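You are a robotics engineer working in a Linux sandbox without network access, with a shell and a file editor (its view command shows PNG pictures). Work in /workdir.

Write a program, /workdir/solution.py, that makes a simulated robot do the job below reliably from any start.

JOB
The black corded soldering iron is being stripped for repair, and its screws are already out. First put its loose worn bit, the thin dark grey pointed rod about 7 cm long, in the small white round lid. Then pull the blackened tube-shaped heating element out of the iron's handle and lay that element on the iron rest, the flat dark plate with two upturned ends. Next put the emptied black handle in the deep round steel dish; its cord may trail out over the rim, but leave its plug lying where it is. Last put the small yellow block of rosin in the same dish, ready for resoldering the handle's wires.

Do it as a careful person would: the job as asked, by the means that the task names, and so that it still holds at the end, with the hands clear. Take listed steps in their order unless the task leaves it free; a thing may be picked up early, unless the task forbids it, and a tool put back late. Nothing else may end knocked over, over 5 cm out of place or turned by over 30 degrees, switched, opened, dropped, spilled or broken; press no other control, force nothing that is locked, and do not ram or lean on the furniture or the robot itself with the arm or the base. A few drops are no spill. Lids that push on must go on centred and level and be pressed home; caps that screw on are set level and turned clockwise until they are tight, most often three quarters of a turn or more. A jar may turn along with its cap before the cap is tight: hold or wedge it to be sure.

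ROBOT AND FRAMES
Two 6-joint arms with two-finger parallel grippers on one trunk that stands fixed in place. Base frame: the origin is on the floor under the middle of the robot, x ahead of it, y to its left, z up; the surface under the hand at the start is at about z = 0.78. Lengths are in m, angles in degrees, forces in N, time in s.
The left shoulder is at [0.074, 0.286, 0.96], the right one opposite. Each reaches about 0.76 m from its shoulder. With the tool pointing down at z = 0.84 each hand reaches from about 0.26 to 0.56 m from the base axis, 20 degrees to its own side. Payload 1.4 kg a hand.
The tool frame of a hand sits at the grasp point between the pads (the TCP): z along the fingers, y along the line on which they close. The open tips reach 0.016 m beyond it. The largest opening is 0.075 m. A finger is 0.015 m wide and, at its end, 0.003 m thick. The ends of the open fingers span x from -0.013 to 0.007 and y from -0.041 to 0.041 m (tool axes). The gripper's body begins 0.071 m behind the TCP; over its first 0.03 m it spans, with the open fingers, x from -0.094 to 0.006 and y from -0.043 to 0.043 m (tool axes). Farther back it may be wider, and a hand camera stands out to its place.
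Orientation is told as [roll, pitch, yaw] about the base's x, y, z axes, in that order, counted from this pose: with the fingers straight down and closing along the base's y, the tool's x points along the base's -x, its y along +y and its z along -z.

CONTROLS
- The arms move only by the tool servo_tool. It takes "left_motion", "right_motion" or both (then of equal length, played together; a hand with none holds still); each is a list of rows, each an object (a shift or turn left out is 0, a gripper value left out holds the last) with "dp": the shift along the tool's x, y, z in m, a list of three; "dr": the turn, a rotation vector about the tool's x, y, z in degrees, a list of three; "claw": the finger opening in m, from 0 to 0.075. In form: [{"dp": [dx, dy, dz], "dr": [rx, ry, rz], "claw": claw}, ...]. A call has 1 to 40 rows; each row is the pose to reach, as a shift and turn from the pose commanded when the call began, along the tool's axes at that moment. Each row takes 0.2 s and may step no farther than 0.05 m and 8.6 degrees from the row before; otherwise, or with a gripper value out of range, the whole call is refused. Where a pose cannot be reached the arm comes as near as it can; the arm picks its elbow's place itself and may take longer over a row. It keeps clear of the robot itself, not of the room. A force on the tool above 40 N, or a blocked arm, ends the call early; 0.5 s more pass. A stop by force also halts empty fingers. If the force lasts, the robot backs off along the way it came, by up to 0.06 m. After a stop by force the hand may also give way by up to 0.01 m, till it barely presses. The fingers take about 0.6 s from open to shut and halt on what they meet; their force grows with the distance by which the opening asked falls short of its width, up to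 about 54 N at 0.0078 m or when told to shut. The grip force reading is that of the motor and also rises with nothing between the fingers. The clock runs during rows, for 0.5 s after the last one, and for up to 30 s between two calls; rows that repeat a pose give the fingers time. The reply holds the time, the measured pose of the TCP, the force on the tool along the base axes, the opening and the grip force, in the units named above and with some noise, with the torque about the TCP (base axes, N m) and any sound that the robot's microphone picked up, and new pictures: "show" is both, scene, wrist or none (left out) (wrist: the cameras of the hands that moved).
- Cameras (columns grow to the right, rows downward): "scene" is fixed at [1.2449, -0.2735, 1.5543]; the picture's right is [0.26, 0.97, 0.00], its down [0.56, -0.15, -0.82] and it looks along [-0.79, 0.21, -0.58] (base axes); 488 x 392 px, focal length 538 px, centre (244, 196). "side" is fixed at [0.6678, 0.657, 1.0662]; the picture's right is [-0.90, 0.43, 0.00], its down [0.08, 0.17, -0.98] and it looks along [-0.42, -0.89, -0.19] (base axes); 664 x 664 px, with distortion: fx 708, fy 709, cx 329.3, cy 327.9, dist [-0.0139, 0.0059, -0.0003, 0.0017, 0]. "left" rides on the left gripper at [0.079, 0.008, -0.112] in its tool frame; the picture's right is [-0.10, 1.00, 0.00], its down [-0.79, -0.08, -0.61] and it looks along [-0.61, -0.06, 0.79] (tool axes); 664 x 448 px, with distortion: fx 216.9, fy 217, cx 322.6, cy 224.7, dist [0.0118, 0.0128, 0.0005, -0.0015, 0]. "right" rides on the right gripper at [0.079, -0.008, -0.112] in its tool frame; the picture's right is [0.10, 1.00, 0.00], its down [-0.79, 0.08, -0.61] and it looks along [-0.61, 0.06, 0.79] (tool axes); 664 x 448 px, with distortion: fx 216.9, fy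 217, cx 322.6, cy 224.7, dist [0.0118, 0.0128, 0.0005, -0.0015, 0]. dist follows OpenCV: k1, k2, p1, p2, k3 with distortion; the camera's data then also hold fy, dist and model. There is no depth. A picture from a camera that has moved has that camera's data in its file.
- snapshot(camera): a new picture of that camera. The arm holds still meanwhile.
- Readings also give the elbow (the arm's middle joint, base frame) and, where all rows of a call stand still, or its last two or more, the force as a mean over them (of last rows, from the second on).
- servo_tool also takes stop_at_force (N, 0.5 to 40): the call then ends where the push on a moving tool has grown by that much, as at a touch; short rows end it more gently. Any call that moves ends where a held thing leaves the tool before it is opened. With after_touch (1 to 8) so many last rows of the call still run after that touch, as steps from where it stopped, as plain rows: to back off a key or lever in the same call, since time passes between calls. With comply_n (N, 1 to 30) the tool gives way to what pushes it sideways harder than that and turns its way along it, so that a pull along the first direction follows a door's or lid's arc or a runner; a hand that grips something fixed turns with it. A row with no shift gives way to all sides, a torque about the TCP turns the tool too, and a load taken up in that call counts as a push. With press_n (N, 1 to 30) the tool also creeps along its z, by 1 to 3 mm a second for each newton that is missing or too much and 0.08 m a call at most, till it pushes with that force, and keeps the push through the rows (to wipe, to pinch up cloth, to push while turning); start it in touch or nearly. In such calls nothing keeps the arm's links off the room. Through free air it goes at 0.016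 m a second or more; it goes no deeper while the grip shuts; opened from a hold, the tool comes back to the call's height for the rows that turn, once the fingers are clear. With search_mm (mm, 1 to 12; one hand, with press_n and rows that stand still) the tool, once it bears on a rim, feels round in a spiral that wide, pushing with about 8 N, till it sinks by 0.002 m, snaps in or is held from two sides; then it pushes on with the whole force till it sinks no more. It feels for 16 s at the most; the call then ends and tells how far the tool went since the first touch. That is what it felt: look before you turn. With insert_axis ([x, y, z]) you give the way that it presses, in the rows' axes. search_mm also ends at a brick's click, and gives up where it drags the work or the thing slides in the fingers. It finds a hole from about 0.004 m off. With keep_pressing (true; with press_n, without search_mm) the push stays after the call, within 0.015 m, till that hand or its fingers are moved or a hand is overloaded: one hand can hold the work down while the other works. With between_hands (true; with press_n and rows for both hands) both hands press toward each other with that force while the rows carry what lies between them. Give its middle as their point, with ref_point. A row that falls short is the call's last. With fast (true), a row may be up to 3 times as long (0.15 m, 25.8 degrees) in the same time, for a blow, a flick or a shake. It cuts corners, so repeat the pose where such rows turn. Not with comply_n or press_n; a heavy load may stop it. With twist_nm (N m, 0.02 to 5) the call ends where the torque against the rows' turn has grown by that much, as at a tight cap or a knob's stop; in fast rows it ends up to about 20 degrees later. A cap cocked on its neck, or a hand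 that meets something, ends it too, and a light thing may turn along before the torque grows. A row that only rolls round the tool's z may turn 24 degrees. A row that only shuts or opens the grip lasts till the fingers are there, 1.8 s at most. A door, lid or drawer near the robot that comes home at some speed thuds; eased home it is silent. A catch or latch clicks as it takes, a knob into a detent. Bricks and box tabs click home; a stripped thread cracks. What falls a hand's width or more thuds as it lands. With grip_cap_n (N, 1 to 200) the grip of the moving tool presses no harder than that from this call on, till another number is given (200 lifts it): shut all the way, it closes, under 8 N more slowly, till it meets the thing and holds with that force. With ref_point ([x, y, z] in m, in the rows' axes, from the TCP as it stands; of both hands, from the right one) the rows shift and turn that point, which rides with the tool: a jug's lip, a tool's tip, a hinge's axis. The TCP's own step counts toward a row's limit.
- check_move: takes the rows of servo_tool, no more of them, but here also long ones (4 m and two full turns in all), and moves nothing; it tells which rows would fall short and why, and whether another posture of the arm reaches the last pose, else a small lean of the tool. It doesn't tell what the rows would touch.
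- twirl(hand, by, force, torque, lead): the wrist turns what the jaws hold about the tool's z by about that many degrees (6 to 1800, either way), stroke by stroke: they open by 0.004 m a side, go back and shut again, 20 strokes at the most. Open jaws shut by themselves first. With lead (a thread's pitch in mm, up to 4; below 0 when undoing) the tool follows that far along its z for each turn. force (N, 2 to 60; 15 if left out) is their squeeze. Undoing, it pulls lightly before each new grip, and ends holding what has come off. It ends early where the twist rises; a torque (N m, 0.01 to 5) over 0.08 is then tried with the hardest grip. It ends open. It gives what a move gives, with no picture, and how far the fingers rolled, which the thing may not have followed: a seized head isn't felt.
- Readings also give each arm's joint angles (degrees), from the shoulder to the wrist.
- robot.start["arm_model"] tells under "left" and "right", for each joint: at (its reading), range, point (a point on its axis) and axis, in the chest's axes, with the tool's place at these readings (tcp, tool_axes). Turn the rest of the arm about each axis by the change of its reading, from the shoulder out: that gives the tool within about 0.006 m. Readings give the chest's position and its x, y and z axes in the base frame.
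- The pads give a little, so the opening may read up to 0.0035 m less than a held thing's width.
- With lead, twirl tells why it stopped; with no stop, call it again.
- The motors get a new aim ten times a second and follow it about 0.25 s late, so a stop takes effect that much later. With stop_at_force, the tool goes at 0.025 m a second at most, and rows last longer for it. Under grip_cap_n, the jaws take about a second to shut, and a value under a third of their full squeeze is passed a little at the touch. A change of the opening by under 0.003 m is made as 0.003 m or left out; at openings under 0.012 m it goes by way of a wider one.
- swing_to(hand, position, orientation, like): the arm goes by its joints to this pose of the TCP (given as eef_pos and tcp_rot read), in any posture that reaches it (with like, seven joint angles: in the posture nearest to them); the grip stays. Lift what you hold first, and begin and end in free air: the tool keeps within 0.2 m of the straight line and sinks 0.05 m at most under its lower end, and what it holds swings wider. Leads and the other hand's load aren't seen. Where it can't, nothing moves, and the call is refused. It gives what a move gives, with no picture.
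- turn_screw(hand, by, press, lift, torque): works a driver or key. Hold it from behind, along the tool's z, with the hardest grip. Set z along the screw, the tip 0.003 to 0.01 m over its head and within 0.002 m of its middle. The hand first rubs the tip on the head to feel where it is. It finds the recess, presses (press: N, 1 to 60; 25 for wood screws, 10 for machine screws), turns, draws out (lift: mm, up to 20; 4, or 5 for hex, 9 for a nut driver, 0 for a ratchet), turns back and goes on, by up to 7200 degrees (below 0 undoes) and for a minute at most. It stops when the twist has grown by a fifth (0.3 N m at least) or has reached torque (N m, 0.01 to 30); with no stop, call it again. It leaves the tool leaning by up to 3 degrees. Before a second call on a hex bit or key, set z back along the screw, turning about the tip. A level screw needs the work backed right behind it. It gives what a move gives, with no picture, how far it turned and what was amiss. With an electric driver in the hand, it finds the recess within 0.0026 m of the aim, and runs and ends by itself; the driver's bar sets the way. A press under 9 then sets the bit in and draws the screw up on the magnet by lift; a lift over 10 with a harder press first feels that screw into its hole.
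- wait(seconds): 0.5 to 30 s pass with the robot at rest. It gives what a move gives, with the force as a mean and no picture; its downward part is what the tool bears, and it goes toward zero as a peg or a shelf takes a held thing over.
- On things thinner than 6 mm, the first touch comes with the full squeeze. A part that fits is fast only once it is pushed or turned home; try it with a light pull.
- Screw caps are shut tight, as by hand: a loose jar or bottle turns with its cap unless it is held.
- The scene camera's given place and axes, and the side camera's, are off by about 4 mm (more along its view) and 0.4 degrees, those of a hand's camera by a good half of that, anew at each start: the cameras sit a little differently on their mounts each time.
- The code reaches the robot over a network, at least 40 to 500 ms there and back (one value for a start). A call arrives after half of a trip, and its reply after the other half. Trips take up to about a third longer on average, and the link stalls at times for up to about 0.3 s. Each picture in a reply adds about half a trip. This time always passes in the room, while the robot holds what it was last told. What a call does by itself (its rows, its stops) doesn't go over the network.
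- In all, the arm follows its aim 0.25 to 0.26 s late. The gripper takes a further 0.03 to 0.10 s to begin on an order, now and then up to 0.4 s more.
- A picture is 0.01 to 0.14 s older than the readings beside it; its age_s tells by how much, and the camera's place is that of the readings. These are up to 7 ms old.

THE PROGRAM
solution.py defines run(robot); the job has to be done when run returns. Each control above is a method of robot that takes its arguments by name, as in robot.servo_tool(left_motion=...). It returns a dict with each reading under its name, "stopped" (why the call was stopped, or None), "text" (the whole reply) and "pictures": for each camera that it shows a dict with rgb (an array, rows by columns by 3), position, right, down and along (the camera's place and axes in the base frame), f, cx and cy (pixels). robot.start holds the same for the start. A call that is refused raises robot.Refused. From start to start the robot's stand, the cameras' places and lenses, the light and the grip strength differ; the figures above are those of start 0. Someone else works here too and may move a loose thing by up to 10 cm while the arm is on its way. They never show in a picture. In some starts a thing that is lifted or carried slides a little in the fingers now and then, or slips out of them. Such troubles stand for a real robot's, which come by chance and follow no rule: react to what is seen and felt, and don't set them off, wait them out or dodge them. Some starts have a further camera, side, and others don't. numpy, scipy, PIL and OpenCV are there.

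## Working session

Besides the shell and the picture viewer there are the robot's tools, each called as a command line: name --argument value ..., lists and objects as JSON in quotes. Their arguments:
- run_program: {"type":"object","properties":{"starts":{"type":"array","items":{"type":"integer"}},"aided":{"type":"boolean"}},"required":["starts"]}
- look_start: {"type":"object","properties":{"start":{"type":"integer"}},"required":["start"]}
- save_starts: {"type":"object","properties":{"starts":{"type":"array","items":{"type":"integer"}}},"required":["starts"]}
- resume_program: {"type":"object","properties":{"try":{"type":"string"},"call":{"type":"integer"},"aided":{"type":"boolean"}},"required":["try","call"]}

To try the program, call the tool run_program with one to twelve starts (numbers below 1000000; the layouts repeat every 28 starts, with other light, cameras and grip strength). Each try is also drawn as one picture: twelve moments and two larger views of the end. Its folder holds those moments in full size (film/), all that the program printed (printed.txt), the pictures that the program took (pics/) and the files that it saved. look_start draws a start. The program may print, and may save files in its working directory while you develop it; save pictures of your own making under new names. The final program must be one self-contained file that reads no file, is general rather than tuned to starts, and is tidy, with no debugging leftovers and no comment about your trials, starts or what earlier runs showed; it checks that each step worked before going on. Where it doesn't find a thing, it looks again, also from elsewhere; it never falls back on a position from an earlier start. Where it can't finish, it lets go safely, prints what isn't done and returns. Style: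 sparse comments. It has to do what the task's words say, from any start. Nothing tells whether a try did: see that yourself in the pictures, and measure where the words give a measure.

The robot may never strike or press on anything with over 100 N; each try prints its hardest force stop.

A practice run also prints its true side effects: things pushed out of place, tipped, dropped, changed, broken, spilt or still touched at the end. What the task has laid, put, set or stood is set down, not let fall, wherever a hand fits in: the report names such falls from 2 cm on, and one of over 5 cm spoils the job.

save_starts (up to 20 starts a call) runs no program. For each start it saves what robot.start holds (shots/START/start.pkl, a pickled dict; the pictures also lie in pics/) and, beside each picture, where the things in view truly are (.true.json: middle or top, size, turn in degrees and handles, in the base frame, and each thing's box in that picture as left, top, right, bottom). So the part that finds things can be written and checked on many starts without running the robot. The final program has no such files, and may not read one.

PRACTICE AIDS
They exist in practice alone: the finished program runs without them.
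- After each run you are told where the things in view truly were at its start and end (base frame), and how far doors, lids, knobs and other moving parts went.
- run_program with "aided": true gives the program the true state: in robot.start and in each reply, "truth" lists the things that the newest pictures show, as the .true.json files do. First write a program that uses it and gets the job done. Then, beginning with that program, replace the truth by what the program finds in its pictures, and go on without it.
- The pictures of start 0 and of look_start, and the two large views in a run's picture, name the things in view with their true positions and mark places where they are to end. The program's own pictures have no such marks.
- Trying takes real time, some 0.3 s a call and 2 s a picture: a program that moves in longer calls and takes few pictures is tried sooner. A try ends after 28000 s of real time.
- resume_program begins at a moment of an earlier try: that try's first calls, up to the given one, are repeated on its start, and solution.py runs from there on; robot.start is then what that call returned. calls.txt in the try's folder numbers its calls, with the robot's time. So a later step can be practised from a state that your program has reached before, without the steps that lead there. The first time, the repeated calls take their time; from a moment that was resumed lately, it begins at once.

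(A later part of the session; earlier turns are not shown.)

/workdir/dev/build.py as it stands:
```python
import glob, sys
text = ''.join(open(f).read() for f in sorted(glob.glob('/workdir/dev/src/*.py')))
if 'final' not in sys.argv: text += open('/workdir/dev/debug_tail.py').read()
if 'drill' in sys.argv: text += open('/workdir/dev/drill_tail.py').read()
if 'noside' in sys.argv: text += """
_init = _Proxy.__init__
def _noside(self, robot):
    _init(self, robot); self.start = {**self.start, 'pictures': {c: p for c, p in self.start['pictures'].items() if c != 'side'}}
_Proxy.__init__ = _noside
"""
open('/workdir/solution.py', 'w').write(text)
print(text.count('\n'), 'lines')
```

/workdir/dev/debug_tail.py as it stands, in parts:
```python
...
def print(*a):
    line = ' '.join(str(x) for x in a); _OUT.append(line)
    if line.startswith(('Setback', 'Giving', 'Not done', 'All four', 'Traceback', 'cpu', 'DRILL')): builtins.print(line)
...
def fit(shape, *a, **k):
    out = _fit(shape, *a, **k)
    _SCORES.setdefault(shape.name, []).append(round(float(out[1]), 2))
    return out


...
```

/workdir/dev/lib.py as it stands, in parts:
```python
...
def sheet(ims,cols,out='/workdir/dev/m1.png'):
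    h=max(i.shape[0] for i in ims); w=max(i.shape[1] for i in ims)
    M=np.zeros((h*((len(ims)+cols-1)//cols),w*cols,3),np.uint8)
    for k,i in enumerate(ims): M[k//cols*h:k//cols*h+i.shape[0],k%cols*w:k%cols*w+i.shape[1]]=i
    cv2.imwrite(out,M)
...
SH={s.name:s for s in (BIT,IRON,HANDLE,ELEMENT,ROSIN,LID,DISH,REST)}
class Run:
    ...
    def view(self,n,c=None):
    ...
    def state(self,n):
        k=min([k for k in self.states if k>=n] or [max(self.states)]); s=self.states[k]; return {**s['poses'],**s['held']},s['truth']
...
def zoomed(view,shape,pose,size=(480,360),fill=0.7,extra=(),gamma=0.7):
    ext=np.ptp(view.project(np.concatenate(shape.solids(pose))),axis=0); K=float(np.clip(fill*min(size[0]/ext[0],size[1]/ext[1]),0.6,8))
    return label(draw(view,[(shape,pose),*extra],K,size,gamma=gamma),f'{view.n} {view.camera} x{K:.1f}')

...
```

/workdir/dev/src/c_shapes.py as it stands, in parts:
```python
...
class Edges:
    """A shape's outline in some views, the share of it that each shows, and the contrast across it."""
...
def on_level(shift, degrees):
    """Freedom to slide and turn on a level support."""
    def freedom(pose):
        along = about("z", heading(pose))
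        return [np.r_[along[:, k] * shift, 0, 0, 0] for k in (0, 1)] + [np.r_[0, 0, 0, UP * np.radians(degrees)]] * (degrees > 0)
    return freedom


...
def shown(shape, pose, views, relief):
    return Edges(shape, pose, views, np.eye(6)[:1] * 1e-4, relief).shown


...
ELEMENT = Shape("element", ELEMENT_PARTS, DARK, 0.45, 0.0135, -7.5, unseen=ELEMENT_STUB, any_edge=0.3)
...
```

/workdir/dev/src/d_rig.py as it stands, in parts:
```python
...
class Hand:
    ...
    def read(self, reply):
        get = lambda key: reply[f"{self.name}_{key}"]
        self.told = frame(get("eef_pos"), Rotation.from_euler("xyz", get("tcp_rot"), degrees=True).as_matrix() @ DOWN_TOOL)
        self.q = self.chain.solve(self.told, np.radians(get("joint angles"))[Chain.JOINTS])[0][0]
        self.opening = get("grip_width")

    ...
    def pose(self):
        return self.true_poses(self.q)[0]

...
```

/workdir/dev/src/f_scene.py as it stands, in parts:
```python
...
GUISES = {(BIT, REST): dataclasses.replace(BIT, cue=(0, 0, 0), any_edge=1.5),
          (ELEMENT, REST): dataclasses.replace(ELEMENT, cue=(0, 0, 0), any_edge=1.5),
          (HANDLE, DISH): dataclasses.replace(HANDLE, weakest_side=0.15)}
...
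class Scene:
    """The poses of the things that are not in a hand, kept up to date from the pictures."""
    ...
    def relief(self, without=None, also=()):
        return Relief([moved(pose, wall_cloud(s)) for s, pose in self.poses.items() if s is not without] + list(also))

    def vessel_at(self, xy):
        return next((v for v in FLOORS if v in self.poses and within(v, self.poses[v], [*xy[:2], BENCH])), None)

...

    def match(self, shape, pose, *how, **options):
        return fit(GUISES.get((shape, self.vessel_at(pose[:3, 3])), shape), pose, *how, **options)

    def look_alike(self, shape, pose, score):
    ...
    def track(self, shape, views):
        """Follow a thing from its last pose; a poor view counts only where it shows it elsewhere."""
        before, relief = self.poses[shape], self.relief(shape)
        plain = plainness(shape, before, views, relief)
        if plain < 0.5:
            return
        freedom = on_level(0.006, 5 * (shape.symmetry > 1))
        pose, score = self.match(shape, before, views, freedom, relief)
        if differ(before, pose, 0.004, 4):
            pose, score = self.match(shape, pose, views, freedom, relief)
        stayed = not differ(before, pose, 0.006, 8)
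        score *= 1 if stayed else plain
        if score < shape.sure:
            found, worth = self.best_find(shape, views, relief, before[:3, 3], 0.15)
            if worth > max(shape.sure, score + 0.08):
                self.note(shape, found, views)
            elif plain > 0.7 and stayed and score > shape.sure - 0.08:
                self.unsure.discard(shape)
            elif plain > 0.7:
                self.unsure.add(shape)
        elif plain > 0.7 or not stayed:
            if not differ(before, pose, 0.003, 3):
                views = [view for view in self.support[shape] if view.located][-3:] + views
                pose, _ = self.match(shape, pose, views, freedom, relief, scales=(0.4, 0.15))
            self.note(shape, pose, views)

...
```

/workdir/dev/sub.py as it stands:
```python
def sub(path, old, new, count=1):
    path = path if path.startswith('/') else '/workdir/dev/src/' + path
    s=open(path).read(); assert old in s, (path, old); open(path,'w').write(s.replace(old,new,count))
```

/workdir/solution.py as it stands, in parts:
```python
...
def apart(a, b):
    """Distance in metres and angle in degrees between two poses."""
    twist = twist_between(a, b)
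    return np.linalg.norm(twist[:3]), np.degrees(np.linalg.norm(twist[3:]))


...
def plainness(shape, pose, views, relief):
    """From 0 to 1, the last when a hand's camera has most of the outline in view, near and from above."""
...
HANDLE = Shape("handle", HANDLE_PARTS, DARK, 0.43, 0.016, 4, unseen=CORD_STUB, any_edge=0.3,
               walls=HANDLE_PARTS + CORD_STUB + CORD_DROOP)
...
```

```bash
cd /workdir && sed -n 204,220p runs/010_start23/debug.txt | cut -c1-180; sed -n 250,258p runs/010_start23/debug.txt | cut -c1-180; echo; sed -n 205,232p runs/010_start20/debug.txt | cut -c1-180
```

```text
   [159] t=284.7 left rows=33 pos=[442.7  78.6 888.7] rot=[0.6, -25.1, -2.1] F=[3.4, -1.5, 0.6] w=74.5  miss=[-1.3  0.3 -2. ]
     look[160] left shift=[-0.8 -0.6  0.4] 0.7deg keys=13
       element [445.3 114.2 793.5] h=78 s=-7 err=[0.3 4.2 0.5] [0.07, 0.08, 0.19, 0.28, 0.26, 0.33, 0.1] 
== pick element
GRASP element 0.13 left [15.4  0.   7.3] [-4.2  0.  -9.1] 0.013
   [162] t=295.6 left rows=33 pos=[450.3 124.1 842.4] rot=[1.8, -32.5, -104.5] F=[-0.5, -1.2, 0.9] w=36.7  miss=[-0.8  0.8 -1.5]
     look[163] left shift=[ 1.  -0.5  0.3] 0.8deg keys=13
   [165] t=300.1 left rows=5 pos=[449.2 123.3 812. ] rot=[1.5, -32.5, -104.1] F=[0.1, -0.5, 0.1] w=36.7  miss=[-0.9 -0.3  1.6]
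     look[166] left shift=[ 0.5  0.5 -0. ] 0.0deg keys=13
       element [445.2 114.2 793.5] h=78 s=-7 err=[0.2 4.2 0.5] [0.33, 0.23, 0.28, 0.13, 0.25, 0.43, 0.22] UNSURE
   [168] t=304.6 left rows=3 pos=[449.4 122.6 799.5] rot=[1.8, -32.5, -104.4] F=[1.7, -0.5, 0.8] w=36.7  miss=[-0.3 -0.4  1.2]
     look[169] left shift=[0.5 1.2 0. ] 0.2deg keys=13
       element [445.2 114.2 793.5] h=78 s=-7 err=[0.2 4.2 0.5] [0.1, 0.25, 0.34, 0.23, 0.3, 0.13, 0.19] UNSURE
   [171] t=309.1 left rows=3 pos=[449.2 123.6 799.3] rot=[1.7, -32.5, -104.4] F=[-0.2, -0.2, 0.6] w=13.7 
   [172] t=311.1 left rows=6 pos=[448.2 124.2 817.9] rot=[1.7, -32.5, -104.3] F=[1.9, -1.0, -2.9] w=13.7  miss=[-0.9  0.4 -1.5]
     look[173] left shift=[-0.7 -0.8 -0.6] 0.3deg keys=13
       HELD element [442.8 112.1 809.1] h=78 s=-7 err=[-0.2  1.1 -1.9] [0.76, 0.79, 0.79] in_hand [-12.1  -0.   17.7] -25.0
     look[201] right shift=[-0.4  1.9  0.1] 0.3deg keys=13
   [203] t=365.1 right rows=3 pos=[383.8 -95.5 812.1] rot=[0.0, -43.9, 69.6] F=[0.2, 0.6, 2.2] w=48.0  miss=[2.3 1.3 2. ]
   [204] t=366.1 right rows=1 pos=[381.1 -98.1 809.5] rot=[0.0, -43.1, 69.3] F=[-0.4, 1.9, -2.0] w=48.0  miss=[-0.4 -1.3 -0.6]
   [205] t=367.1 right rows=1 pos=[380.6 -97.6 809.7] rot=[0.4, -43.3, 69.5] F=[-1.2, 0.0, 1.6] w=48.0  miss=[-0.9 -0.8 -0.4]
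     look[206] right shift=[ 0.1 -0.2 -0.5] 0.1deg keys=13
       handle [386.7 -98.3 796. ] h=72 s=4 err=[ 0.7  1.7 -3. ] [0.33, 0.12, 0.4, 0.36, 0.34, 0.15, 0.21] UNSURE
   [208] t=371.7 right rows=1 pos=[382.1 -96.7 811. ] rot=[0.3, -43.4, 69.5] F=[-2.2, -0.3, 2.1] w=48.0  miss=[ 0.7 -0.1  0.4]
   [209] t=373.1 right rows=3 pos=[382.  -95.7 811.3] rot=[0.2, -43.5, 69.7] F=[1.3, -0.6, -0.6] w=24.2 
   [210] t=374.9 right rows=5 pos=[378.8 -98.2 829.3] rot=[1.1, -42.8, 69.0] F=[0.1, -0.3, -3.1] w=24.2  miss=[-3.1 -2.2 -2.4]

   [160] t=234.3 left rows=21 pos=[361.1 218.  821. ] rot=[0.2, -31.7, -3.2] F=[0.3, 0.4, 2.3] w=13.6  miss=[-0.3  0.2 -0.6]
     look[161] left shift=[-1.2 -2.2  0.3] 0.4deg keys=12
       HELD element [379.1 219.7 817.9] h=179 s=-7 err=[0.1 1.7 0.9] [0.67, 0.66, 0.66] in_hand [-13.2  -0.   12.8] -25.0
   [163] t=237.2 left rows=2 pos=[361.3 220.8 811.5] rot=[0.5, -31.4, -2.7] F=[-1.2, 0.1, 3.4] w=13.6  miss=[-1.6  0.8 -0.9]
     look[164] left shift=[ 0.2 -0.1 -0. ] 0.0deg keys=12
       HELD element [379.5 222.7 807.6] h=-180 s=-7 err=[ 0.5  1.7 -0.4] [0.72, 0.72, 0.72] in_hand [-12.8  -0.   13.5] -25.0
   [166] t=240.2 left rows=2 pos=[361.7 220.5 803.5] rot=[0.5, -31.3, -2.7] F=[-1.5, -0.1, 2.1] w=13.6  miss=[-1.1  0.4 -0.7]
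     look[167] left shift=[ 0.   0.4 -0.1] 0.0deg keys=12
       HELD element [380.3 222.9 799.5] h=-180 s=-7 err=[ 1.3  1.9 -0.5] [0.75, 0.76, 0.76] in_hand [-13.1  -0.   13.8] -25.0
   [169] t=243.1 left rows=2 pos=[362.  219.2 799.1] rot=[0.4, -31.7, -3.1] F=[-0.3, 0.7, 2.5] w=13.6  miss=[-0.5 -0.5  1.3]
   [170] t=244.3 left rows=3 pos=[362.4 219.5 798.9] rot=[0.4, -31.9, -3.1] F=[1.7, -0.7, 0.8] w=24.6 
   [171] t=246.9 left rows=10 pos=[361.  220.5 857.6] rot=[0.5, -31.6, -3.0] F=[-0.2, -0.4, -2.4] w=24.6  miss=[-1.2  0.7 -1.7]
     look[172] left shift=[-0.2  0.6 -0.1] 0.0deg keys=12
       element [381.4 222.7 795.5] h=180 s=-7 err=[ 0.4  2.7 -0.5] [0.64, 0.64] 
   [174] t=251.9 left rows=13 pos=[288.5 316.3 979.7] rot=[-1.5, 0.4, -2.2] F=[-2.7, -0.5, -2.9] w=24.6  miss=[-1.1 -0.7 -1.1]
== put right
   [175] t=253.3 right rows=4 pos=[ 398.4 -121.   825. ] rot=[-5.4, -18.2, 113.4] F=[3.6, 2.2, 0.1] w=24.0  miss=[-0.9 -2.2 -0.4]
     look[176] right shift=[ 0.6 -0.6  0.3] 0.1deg keys=12
       HELD handle [ 389.9 -120.5  818.2] h=107 s=4 err=[-0.1  2.5  0.2] [0.81, 0.82, 0.82] in_hand [-11.7   0.    7. ] 14.9
   [178] t=256.5 right rows=3 pos=[ 396.9 -118.4  816.4] rot=[-5.3, -18.5, 114.1] F=[1.6, 1.3, 0.1] w=24.0  miss=[-1.7 -0.7 -0.2]
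     look[179] right shift=[ 0.7 -1.   0.1] 0.3deg keys=12
       bit [492.2 122.7 787. ] h=0 s=0 err=[ 1.2  1.7 -0. ] [0.47, 0.47, 0.63, 0.09, 0.53, 0.54, 0.0] 
       HELD handle [ 389.1 -118.6  810. ] h=108 s=4 err=[0.1 2.4 1. ] [0.8, 0.81, 0.81] in_hand [-11.7  -0.    6.8] 14.9
   [181] t=260.0 right rows=2 pos=[ 397.9 -116.4  807.5] rot=[-5.5, -18.6, 114.3] F=[0.5, -1.0, 1.4] w=24.0  miss=[0.  0.  0.2]
     look[182] right shift=[ 0.4 -0.2  0.2] 0.1deg keys=12
       bit [492.2 122.7 787. ] h=0 s=0 err=[ 1.2  1.7 -0. ] [0.44, 0.45, 0.24, 0.64, 0.49, 0.0, 0.0] UNSURE
       HELD handle [ 390.4 -117.6  801.8] h=108 s=4 err=[-0.6  2.4  0.8] [0.75, 0.75, 0.75] in_hand [-11.6   0.    6.5] 14.9
   [184] t=263.6 right rows=2 pos=[ 398.  -115.7  803.6] rot=[-5.8, -18.6, 114.1] F=[-5.4, -4.2, 3.2] w=24.0  miss=[0.6 0.3 3.4]
```

```bash
cd /workdir && python3 - <<'EOF'
exec(open('/workdir/dev/lib.py').read())
ims=[]
for tag,items in [('010_start23','element:163 element:166 element:167 element:169 handle:206 handle:207'),('010_start20','bit:182 bit:183 bit:9 bit:10'),('009_start16','handle:163 handle:165')]:
    R=Run(tag)
    for a in items.split():
        name,n=a.split(':'); v=R.view(int(n)); P,T=R.state(int(n)); ims.append(zoomed(v,SH[name],P[name],size=(480,330),fill=0.6))
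sheet(ims,4)
EOF
```

```text
(no output)
```

View /workdir/dev/m1.png

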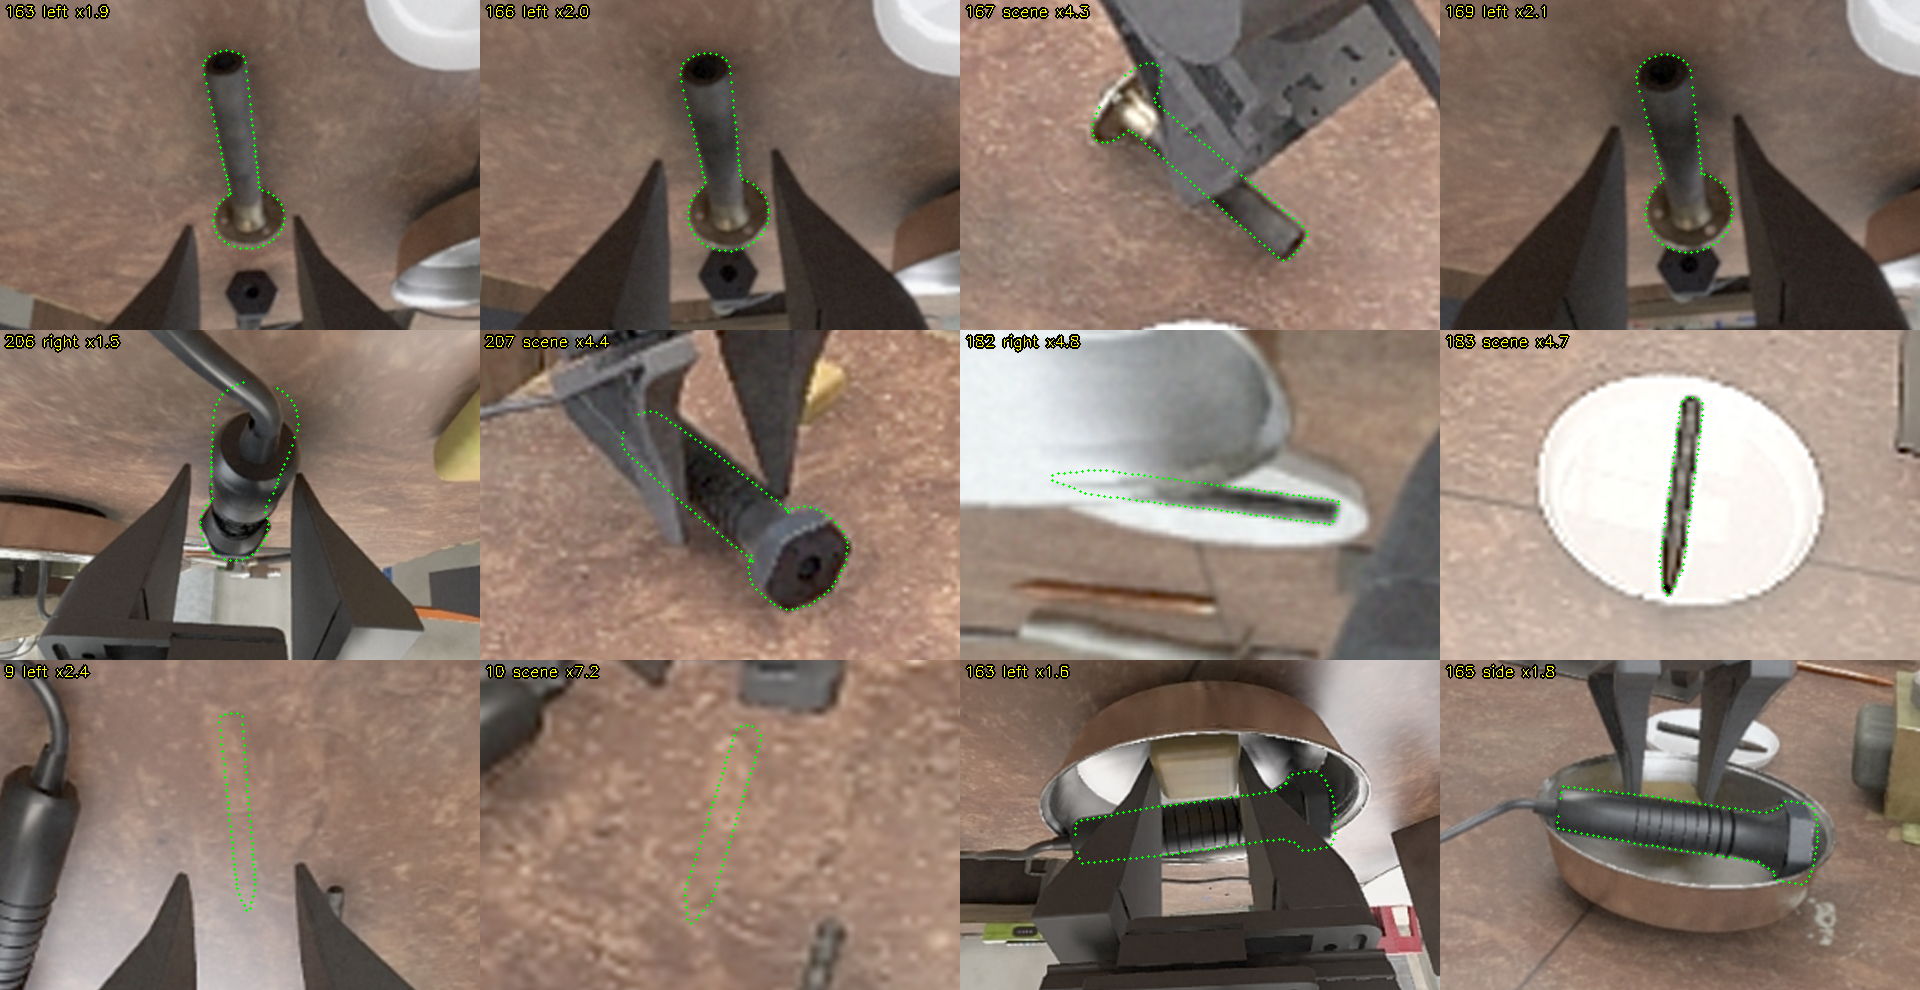

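```bash
cd /workdir && python3 - <<'EOF'
exec(open('/workdir/dev/lib.py').read())
R=Run('010_start23')
for n in (163,166,169):
    P,T=R.state(n); sc=Scene(); sc.poses={SH[k]:p for k,p in P.items()}; rel=sc.relief(ELEMENT)
    views=[R.view(n),R.view(n+1)]
    for vs in (views,views[:1],views[1:]):
        E=Edges(ELEMENT,P['element'],vs,np.array(on_level(0.006,5)(P['element']))*0.01,rel)
        values = E.table[:, E.reach - 1:E.reach + 2].max(1)
        lean = E.gain[:, :2] / (np.linalg.norm(E.gain[:, :2], axis=1, keepdims=True) + 1e-9)
        sides = [np.maximum(sign * lean[:, k], 0) ** 4 for k in range(lean.shape[1]) for sign in (1, -1)]
        print(n,[v.camera for v in vs],len(values),values.mean().round(2),[(round(values@w/w.sum(),2),round(w.sum(),1)) for w in sides if w.sum()>0],list(E.shown.values()),fit(ELEMENT,P['element'],vs,on_level(0.006,5),rel)[1])
EOF
```

```text
163 ['left', 'scene'] 166 0.66 [(0.73, 18.3), (0.68, 10.5), (0.77, 55.1), (0.52, 65.3)] [0.9528301886792453, 0.6842105263157895] 0.5877523238713998
163 ['left'] 101 0.65 [(0.8, 8.4), (0.56, 5.8), (0.75, 39.3), (0.48, 34.9)] [0.9528301886792453] 0.5439416893695141
163 ['scene'] 65 0.68 [(0.66, 9.8), (0.83, 4.6), (0.82, 15.8), (0.57, 30.4)] [0.6842105263157895] 0.7132295585711723
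166 ['left', 'scene'] 130 0.63 [(0.79, 16.0), (-0.01, 6.5), (0.7, 47.9), (0.63, 43.0)] [0.8981481481481481, 0.3473684210526316] 0.3287394763167465
166 ['left'] 97 0.58 [(0.82, 7.2), (-0.6, 3.8), (0.68, 41.9), (0.59, 31.3)] [0.8981481481481481] -0.008475801614140632
166 ['scene'] 33 0.78 [(0.77, 8.9), (0.85, 2.7), (0.8, 6.0), (0.74, 11.7)] [0.3473684210526316] 0.7618412013711084
169 ['left', 'scene'] 122 0.59 [(0.8, 14.1), (-0.24, 4.3), (0.65, 45.5), (0.61, 41.6)] [0.8990825688073395, 0.25263157894736843] 0.17621090236894804
169 ['left'] 98 0.54 [(0.83, 6.2), (-0.71, 3.0), (0.64, 42.4), (0.57, 32.9)] [0.8990825688073395] -0.08802399238520486
169 ['scene'] 24 0.77 [(0.78, 7.9), (0.86, 1.3), (0.8, 3.1), (0.73, 8.7)] [0.25263157894736843] 0.7803067012994029
```

```bash
cd /workdir && python3 - <<'EOF'
exec(open('/workdir/dev/sub.py').read())
sub('f_scene.py','''    def match(self, shape, pose, *how, **options):
        return fit(GUISES.get((shape, self.vessel_at(pose[:3, 3])), shape), pose, *how, **options)
''','''    def guise(self, shape, pose):
        return GUISES.get((shape, self.vessel_at(pose[:3, 3])), shape)

    def match(self, shape, pose, *how, **options):
        return fit(self.guise(shape, pose), pose, *how, **options)

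    def mostly_there(self, shape, pose, views, relief):
        lenient = dataclasses.replace(self.guise(shape, pose), weakest_side=0)
        return fit(lenient, pose, views, on_level(0.001, 0), relief, scales=(1,))[1] > shape.sure - 0.04
''')
sub('f_scene.py','''            elif plain > 0.7 and stayed and score > shape.sure - 0.08:
''','''            elif plain > 0.7 and stayed and self.mostly_there(shape, pose, views, relief):
''')
EOF
python3 dev/build.py && python3 dev/e3.py side 009_start16 | grep -F '?' ; python3 dev/e3.py noside 010_start23 010_start20 | grep -F '?'
```

```text
1730 lines
  165 lss dis10 lid7 res7 bit7 ele7 han8? HELD rosin 0.19
  10 ls dis6 lid6 res10 iro10 ros10 bit10?[-65.5 -29.4]
```

```bash
cd /workdir && ls runs | tail -n 6 && grep -n "mostly_there" dev/src/f_scene.py && wc -l solution.py && python3 - <<'EOF'
exec(open('/workdir/dev/lib.py').read())
R=Run('009_start16')
P,T=R.state(165); sc=Scene(); sc.poses={SH[k]:p for k,p in P.items() if k!='rosin'}; rel=sc.relief(HANDLE)
views=[R.view(n) for n in (163,164,165)]
for v in views: v.clear_for={s.name:c for s,c in v.clear_for.items()}
p=P['handle']; print(plainness(HANDLE,p,views,rel), sc.mostly_there(HANDLE,p,views,rel))
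q,s=sc.match(HANDLE,p,views,on_level(0.006,5),rel); print(apart(p,q),s)
q,s=sc.match(HANDLE,q,views,on_level(0.006,5),rel); print(apart(p,q),s)
EOF
```

```text
009_start18
009_start19
010_start20
010_start21
010_start22
010_start23
69:    def mostly_there(self, shape, pose, views, relief):
122:            elif plain > 0.7 and stayed and self.mostly_there(shape, pose, views, relief):
1730 solution.py
0.824815854335457 True
(0.006447582101438918, 1.1932856128207425) 0.47411856171142874
(0.006439741577032818, 1.2517599269626025) 0.47399818505463426
```

```bash
cd /workdir && python3 - <<'EOF'
exec(open('/workdir/dev/sub.py').read())
sub('f_scene.py','''            elif plain > 0.7 and stayed and self.mostly_there(shape, pose, views, relief):
''','''            elif plain > 0.7 and self.mostly_there(shape, pose if stayed else before, views, relief):
''')
EOF
python3 dev/build.py && python3 dev/e3.py side 009_start16 009_start14 | grep -F '?' ; echo done
```

```text
1730 lines
done
```

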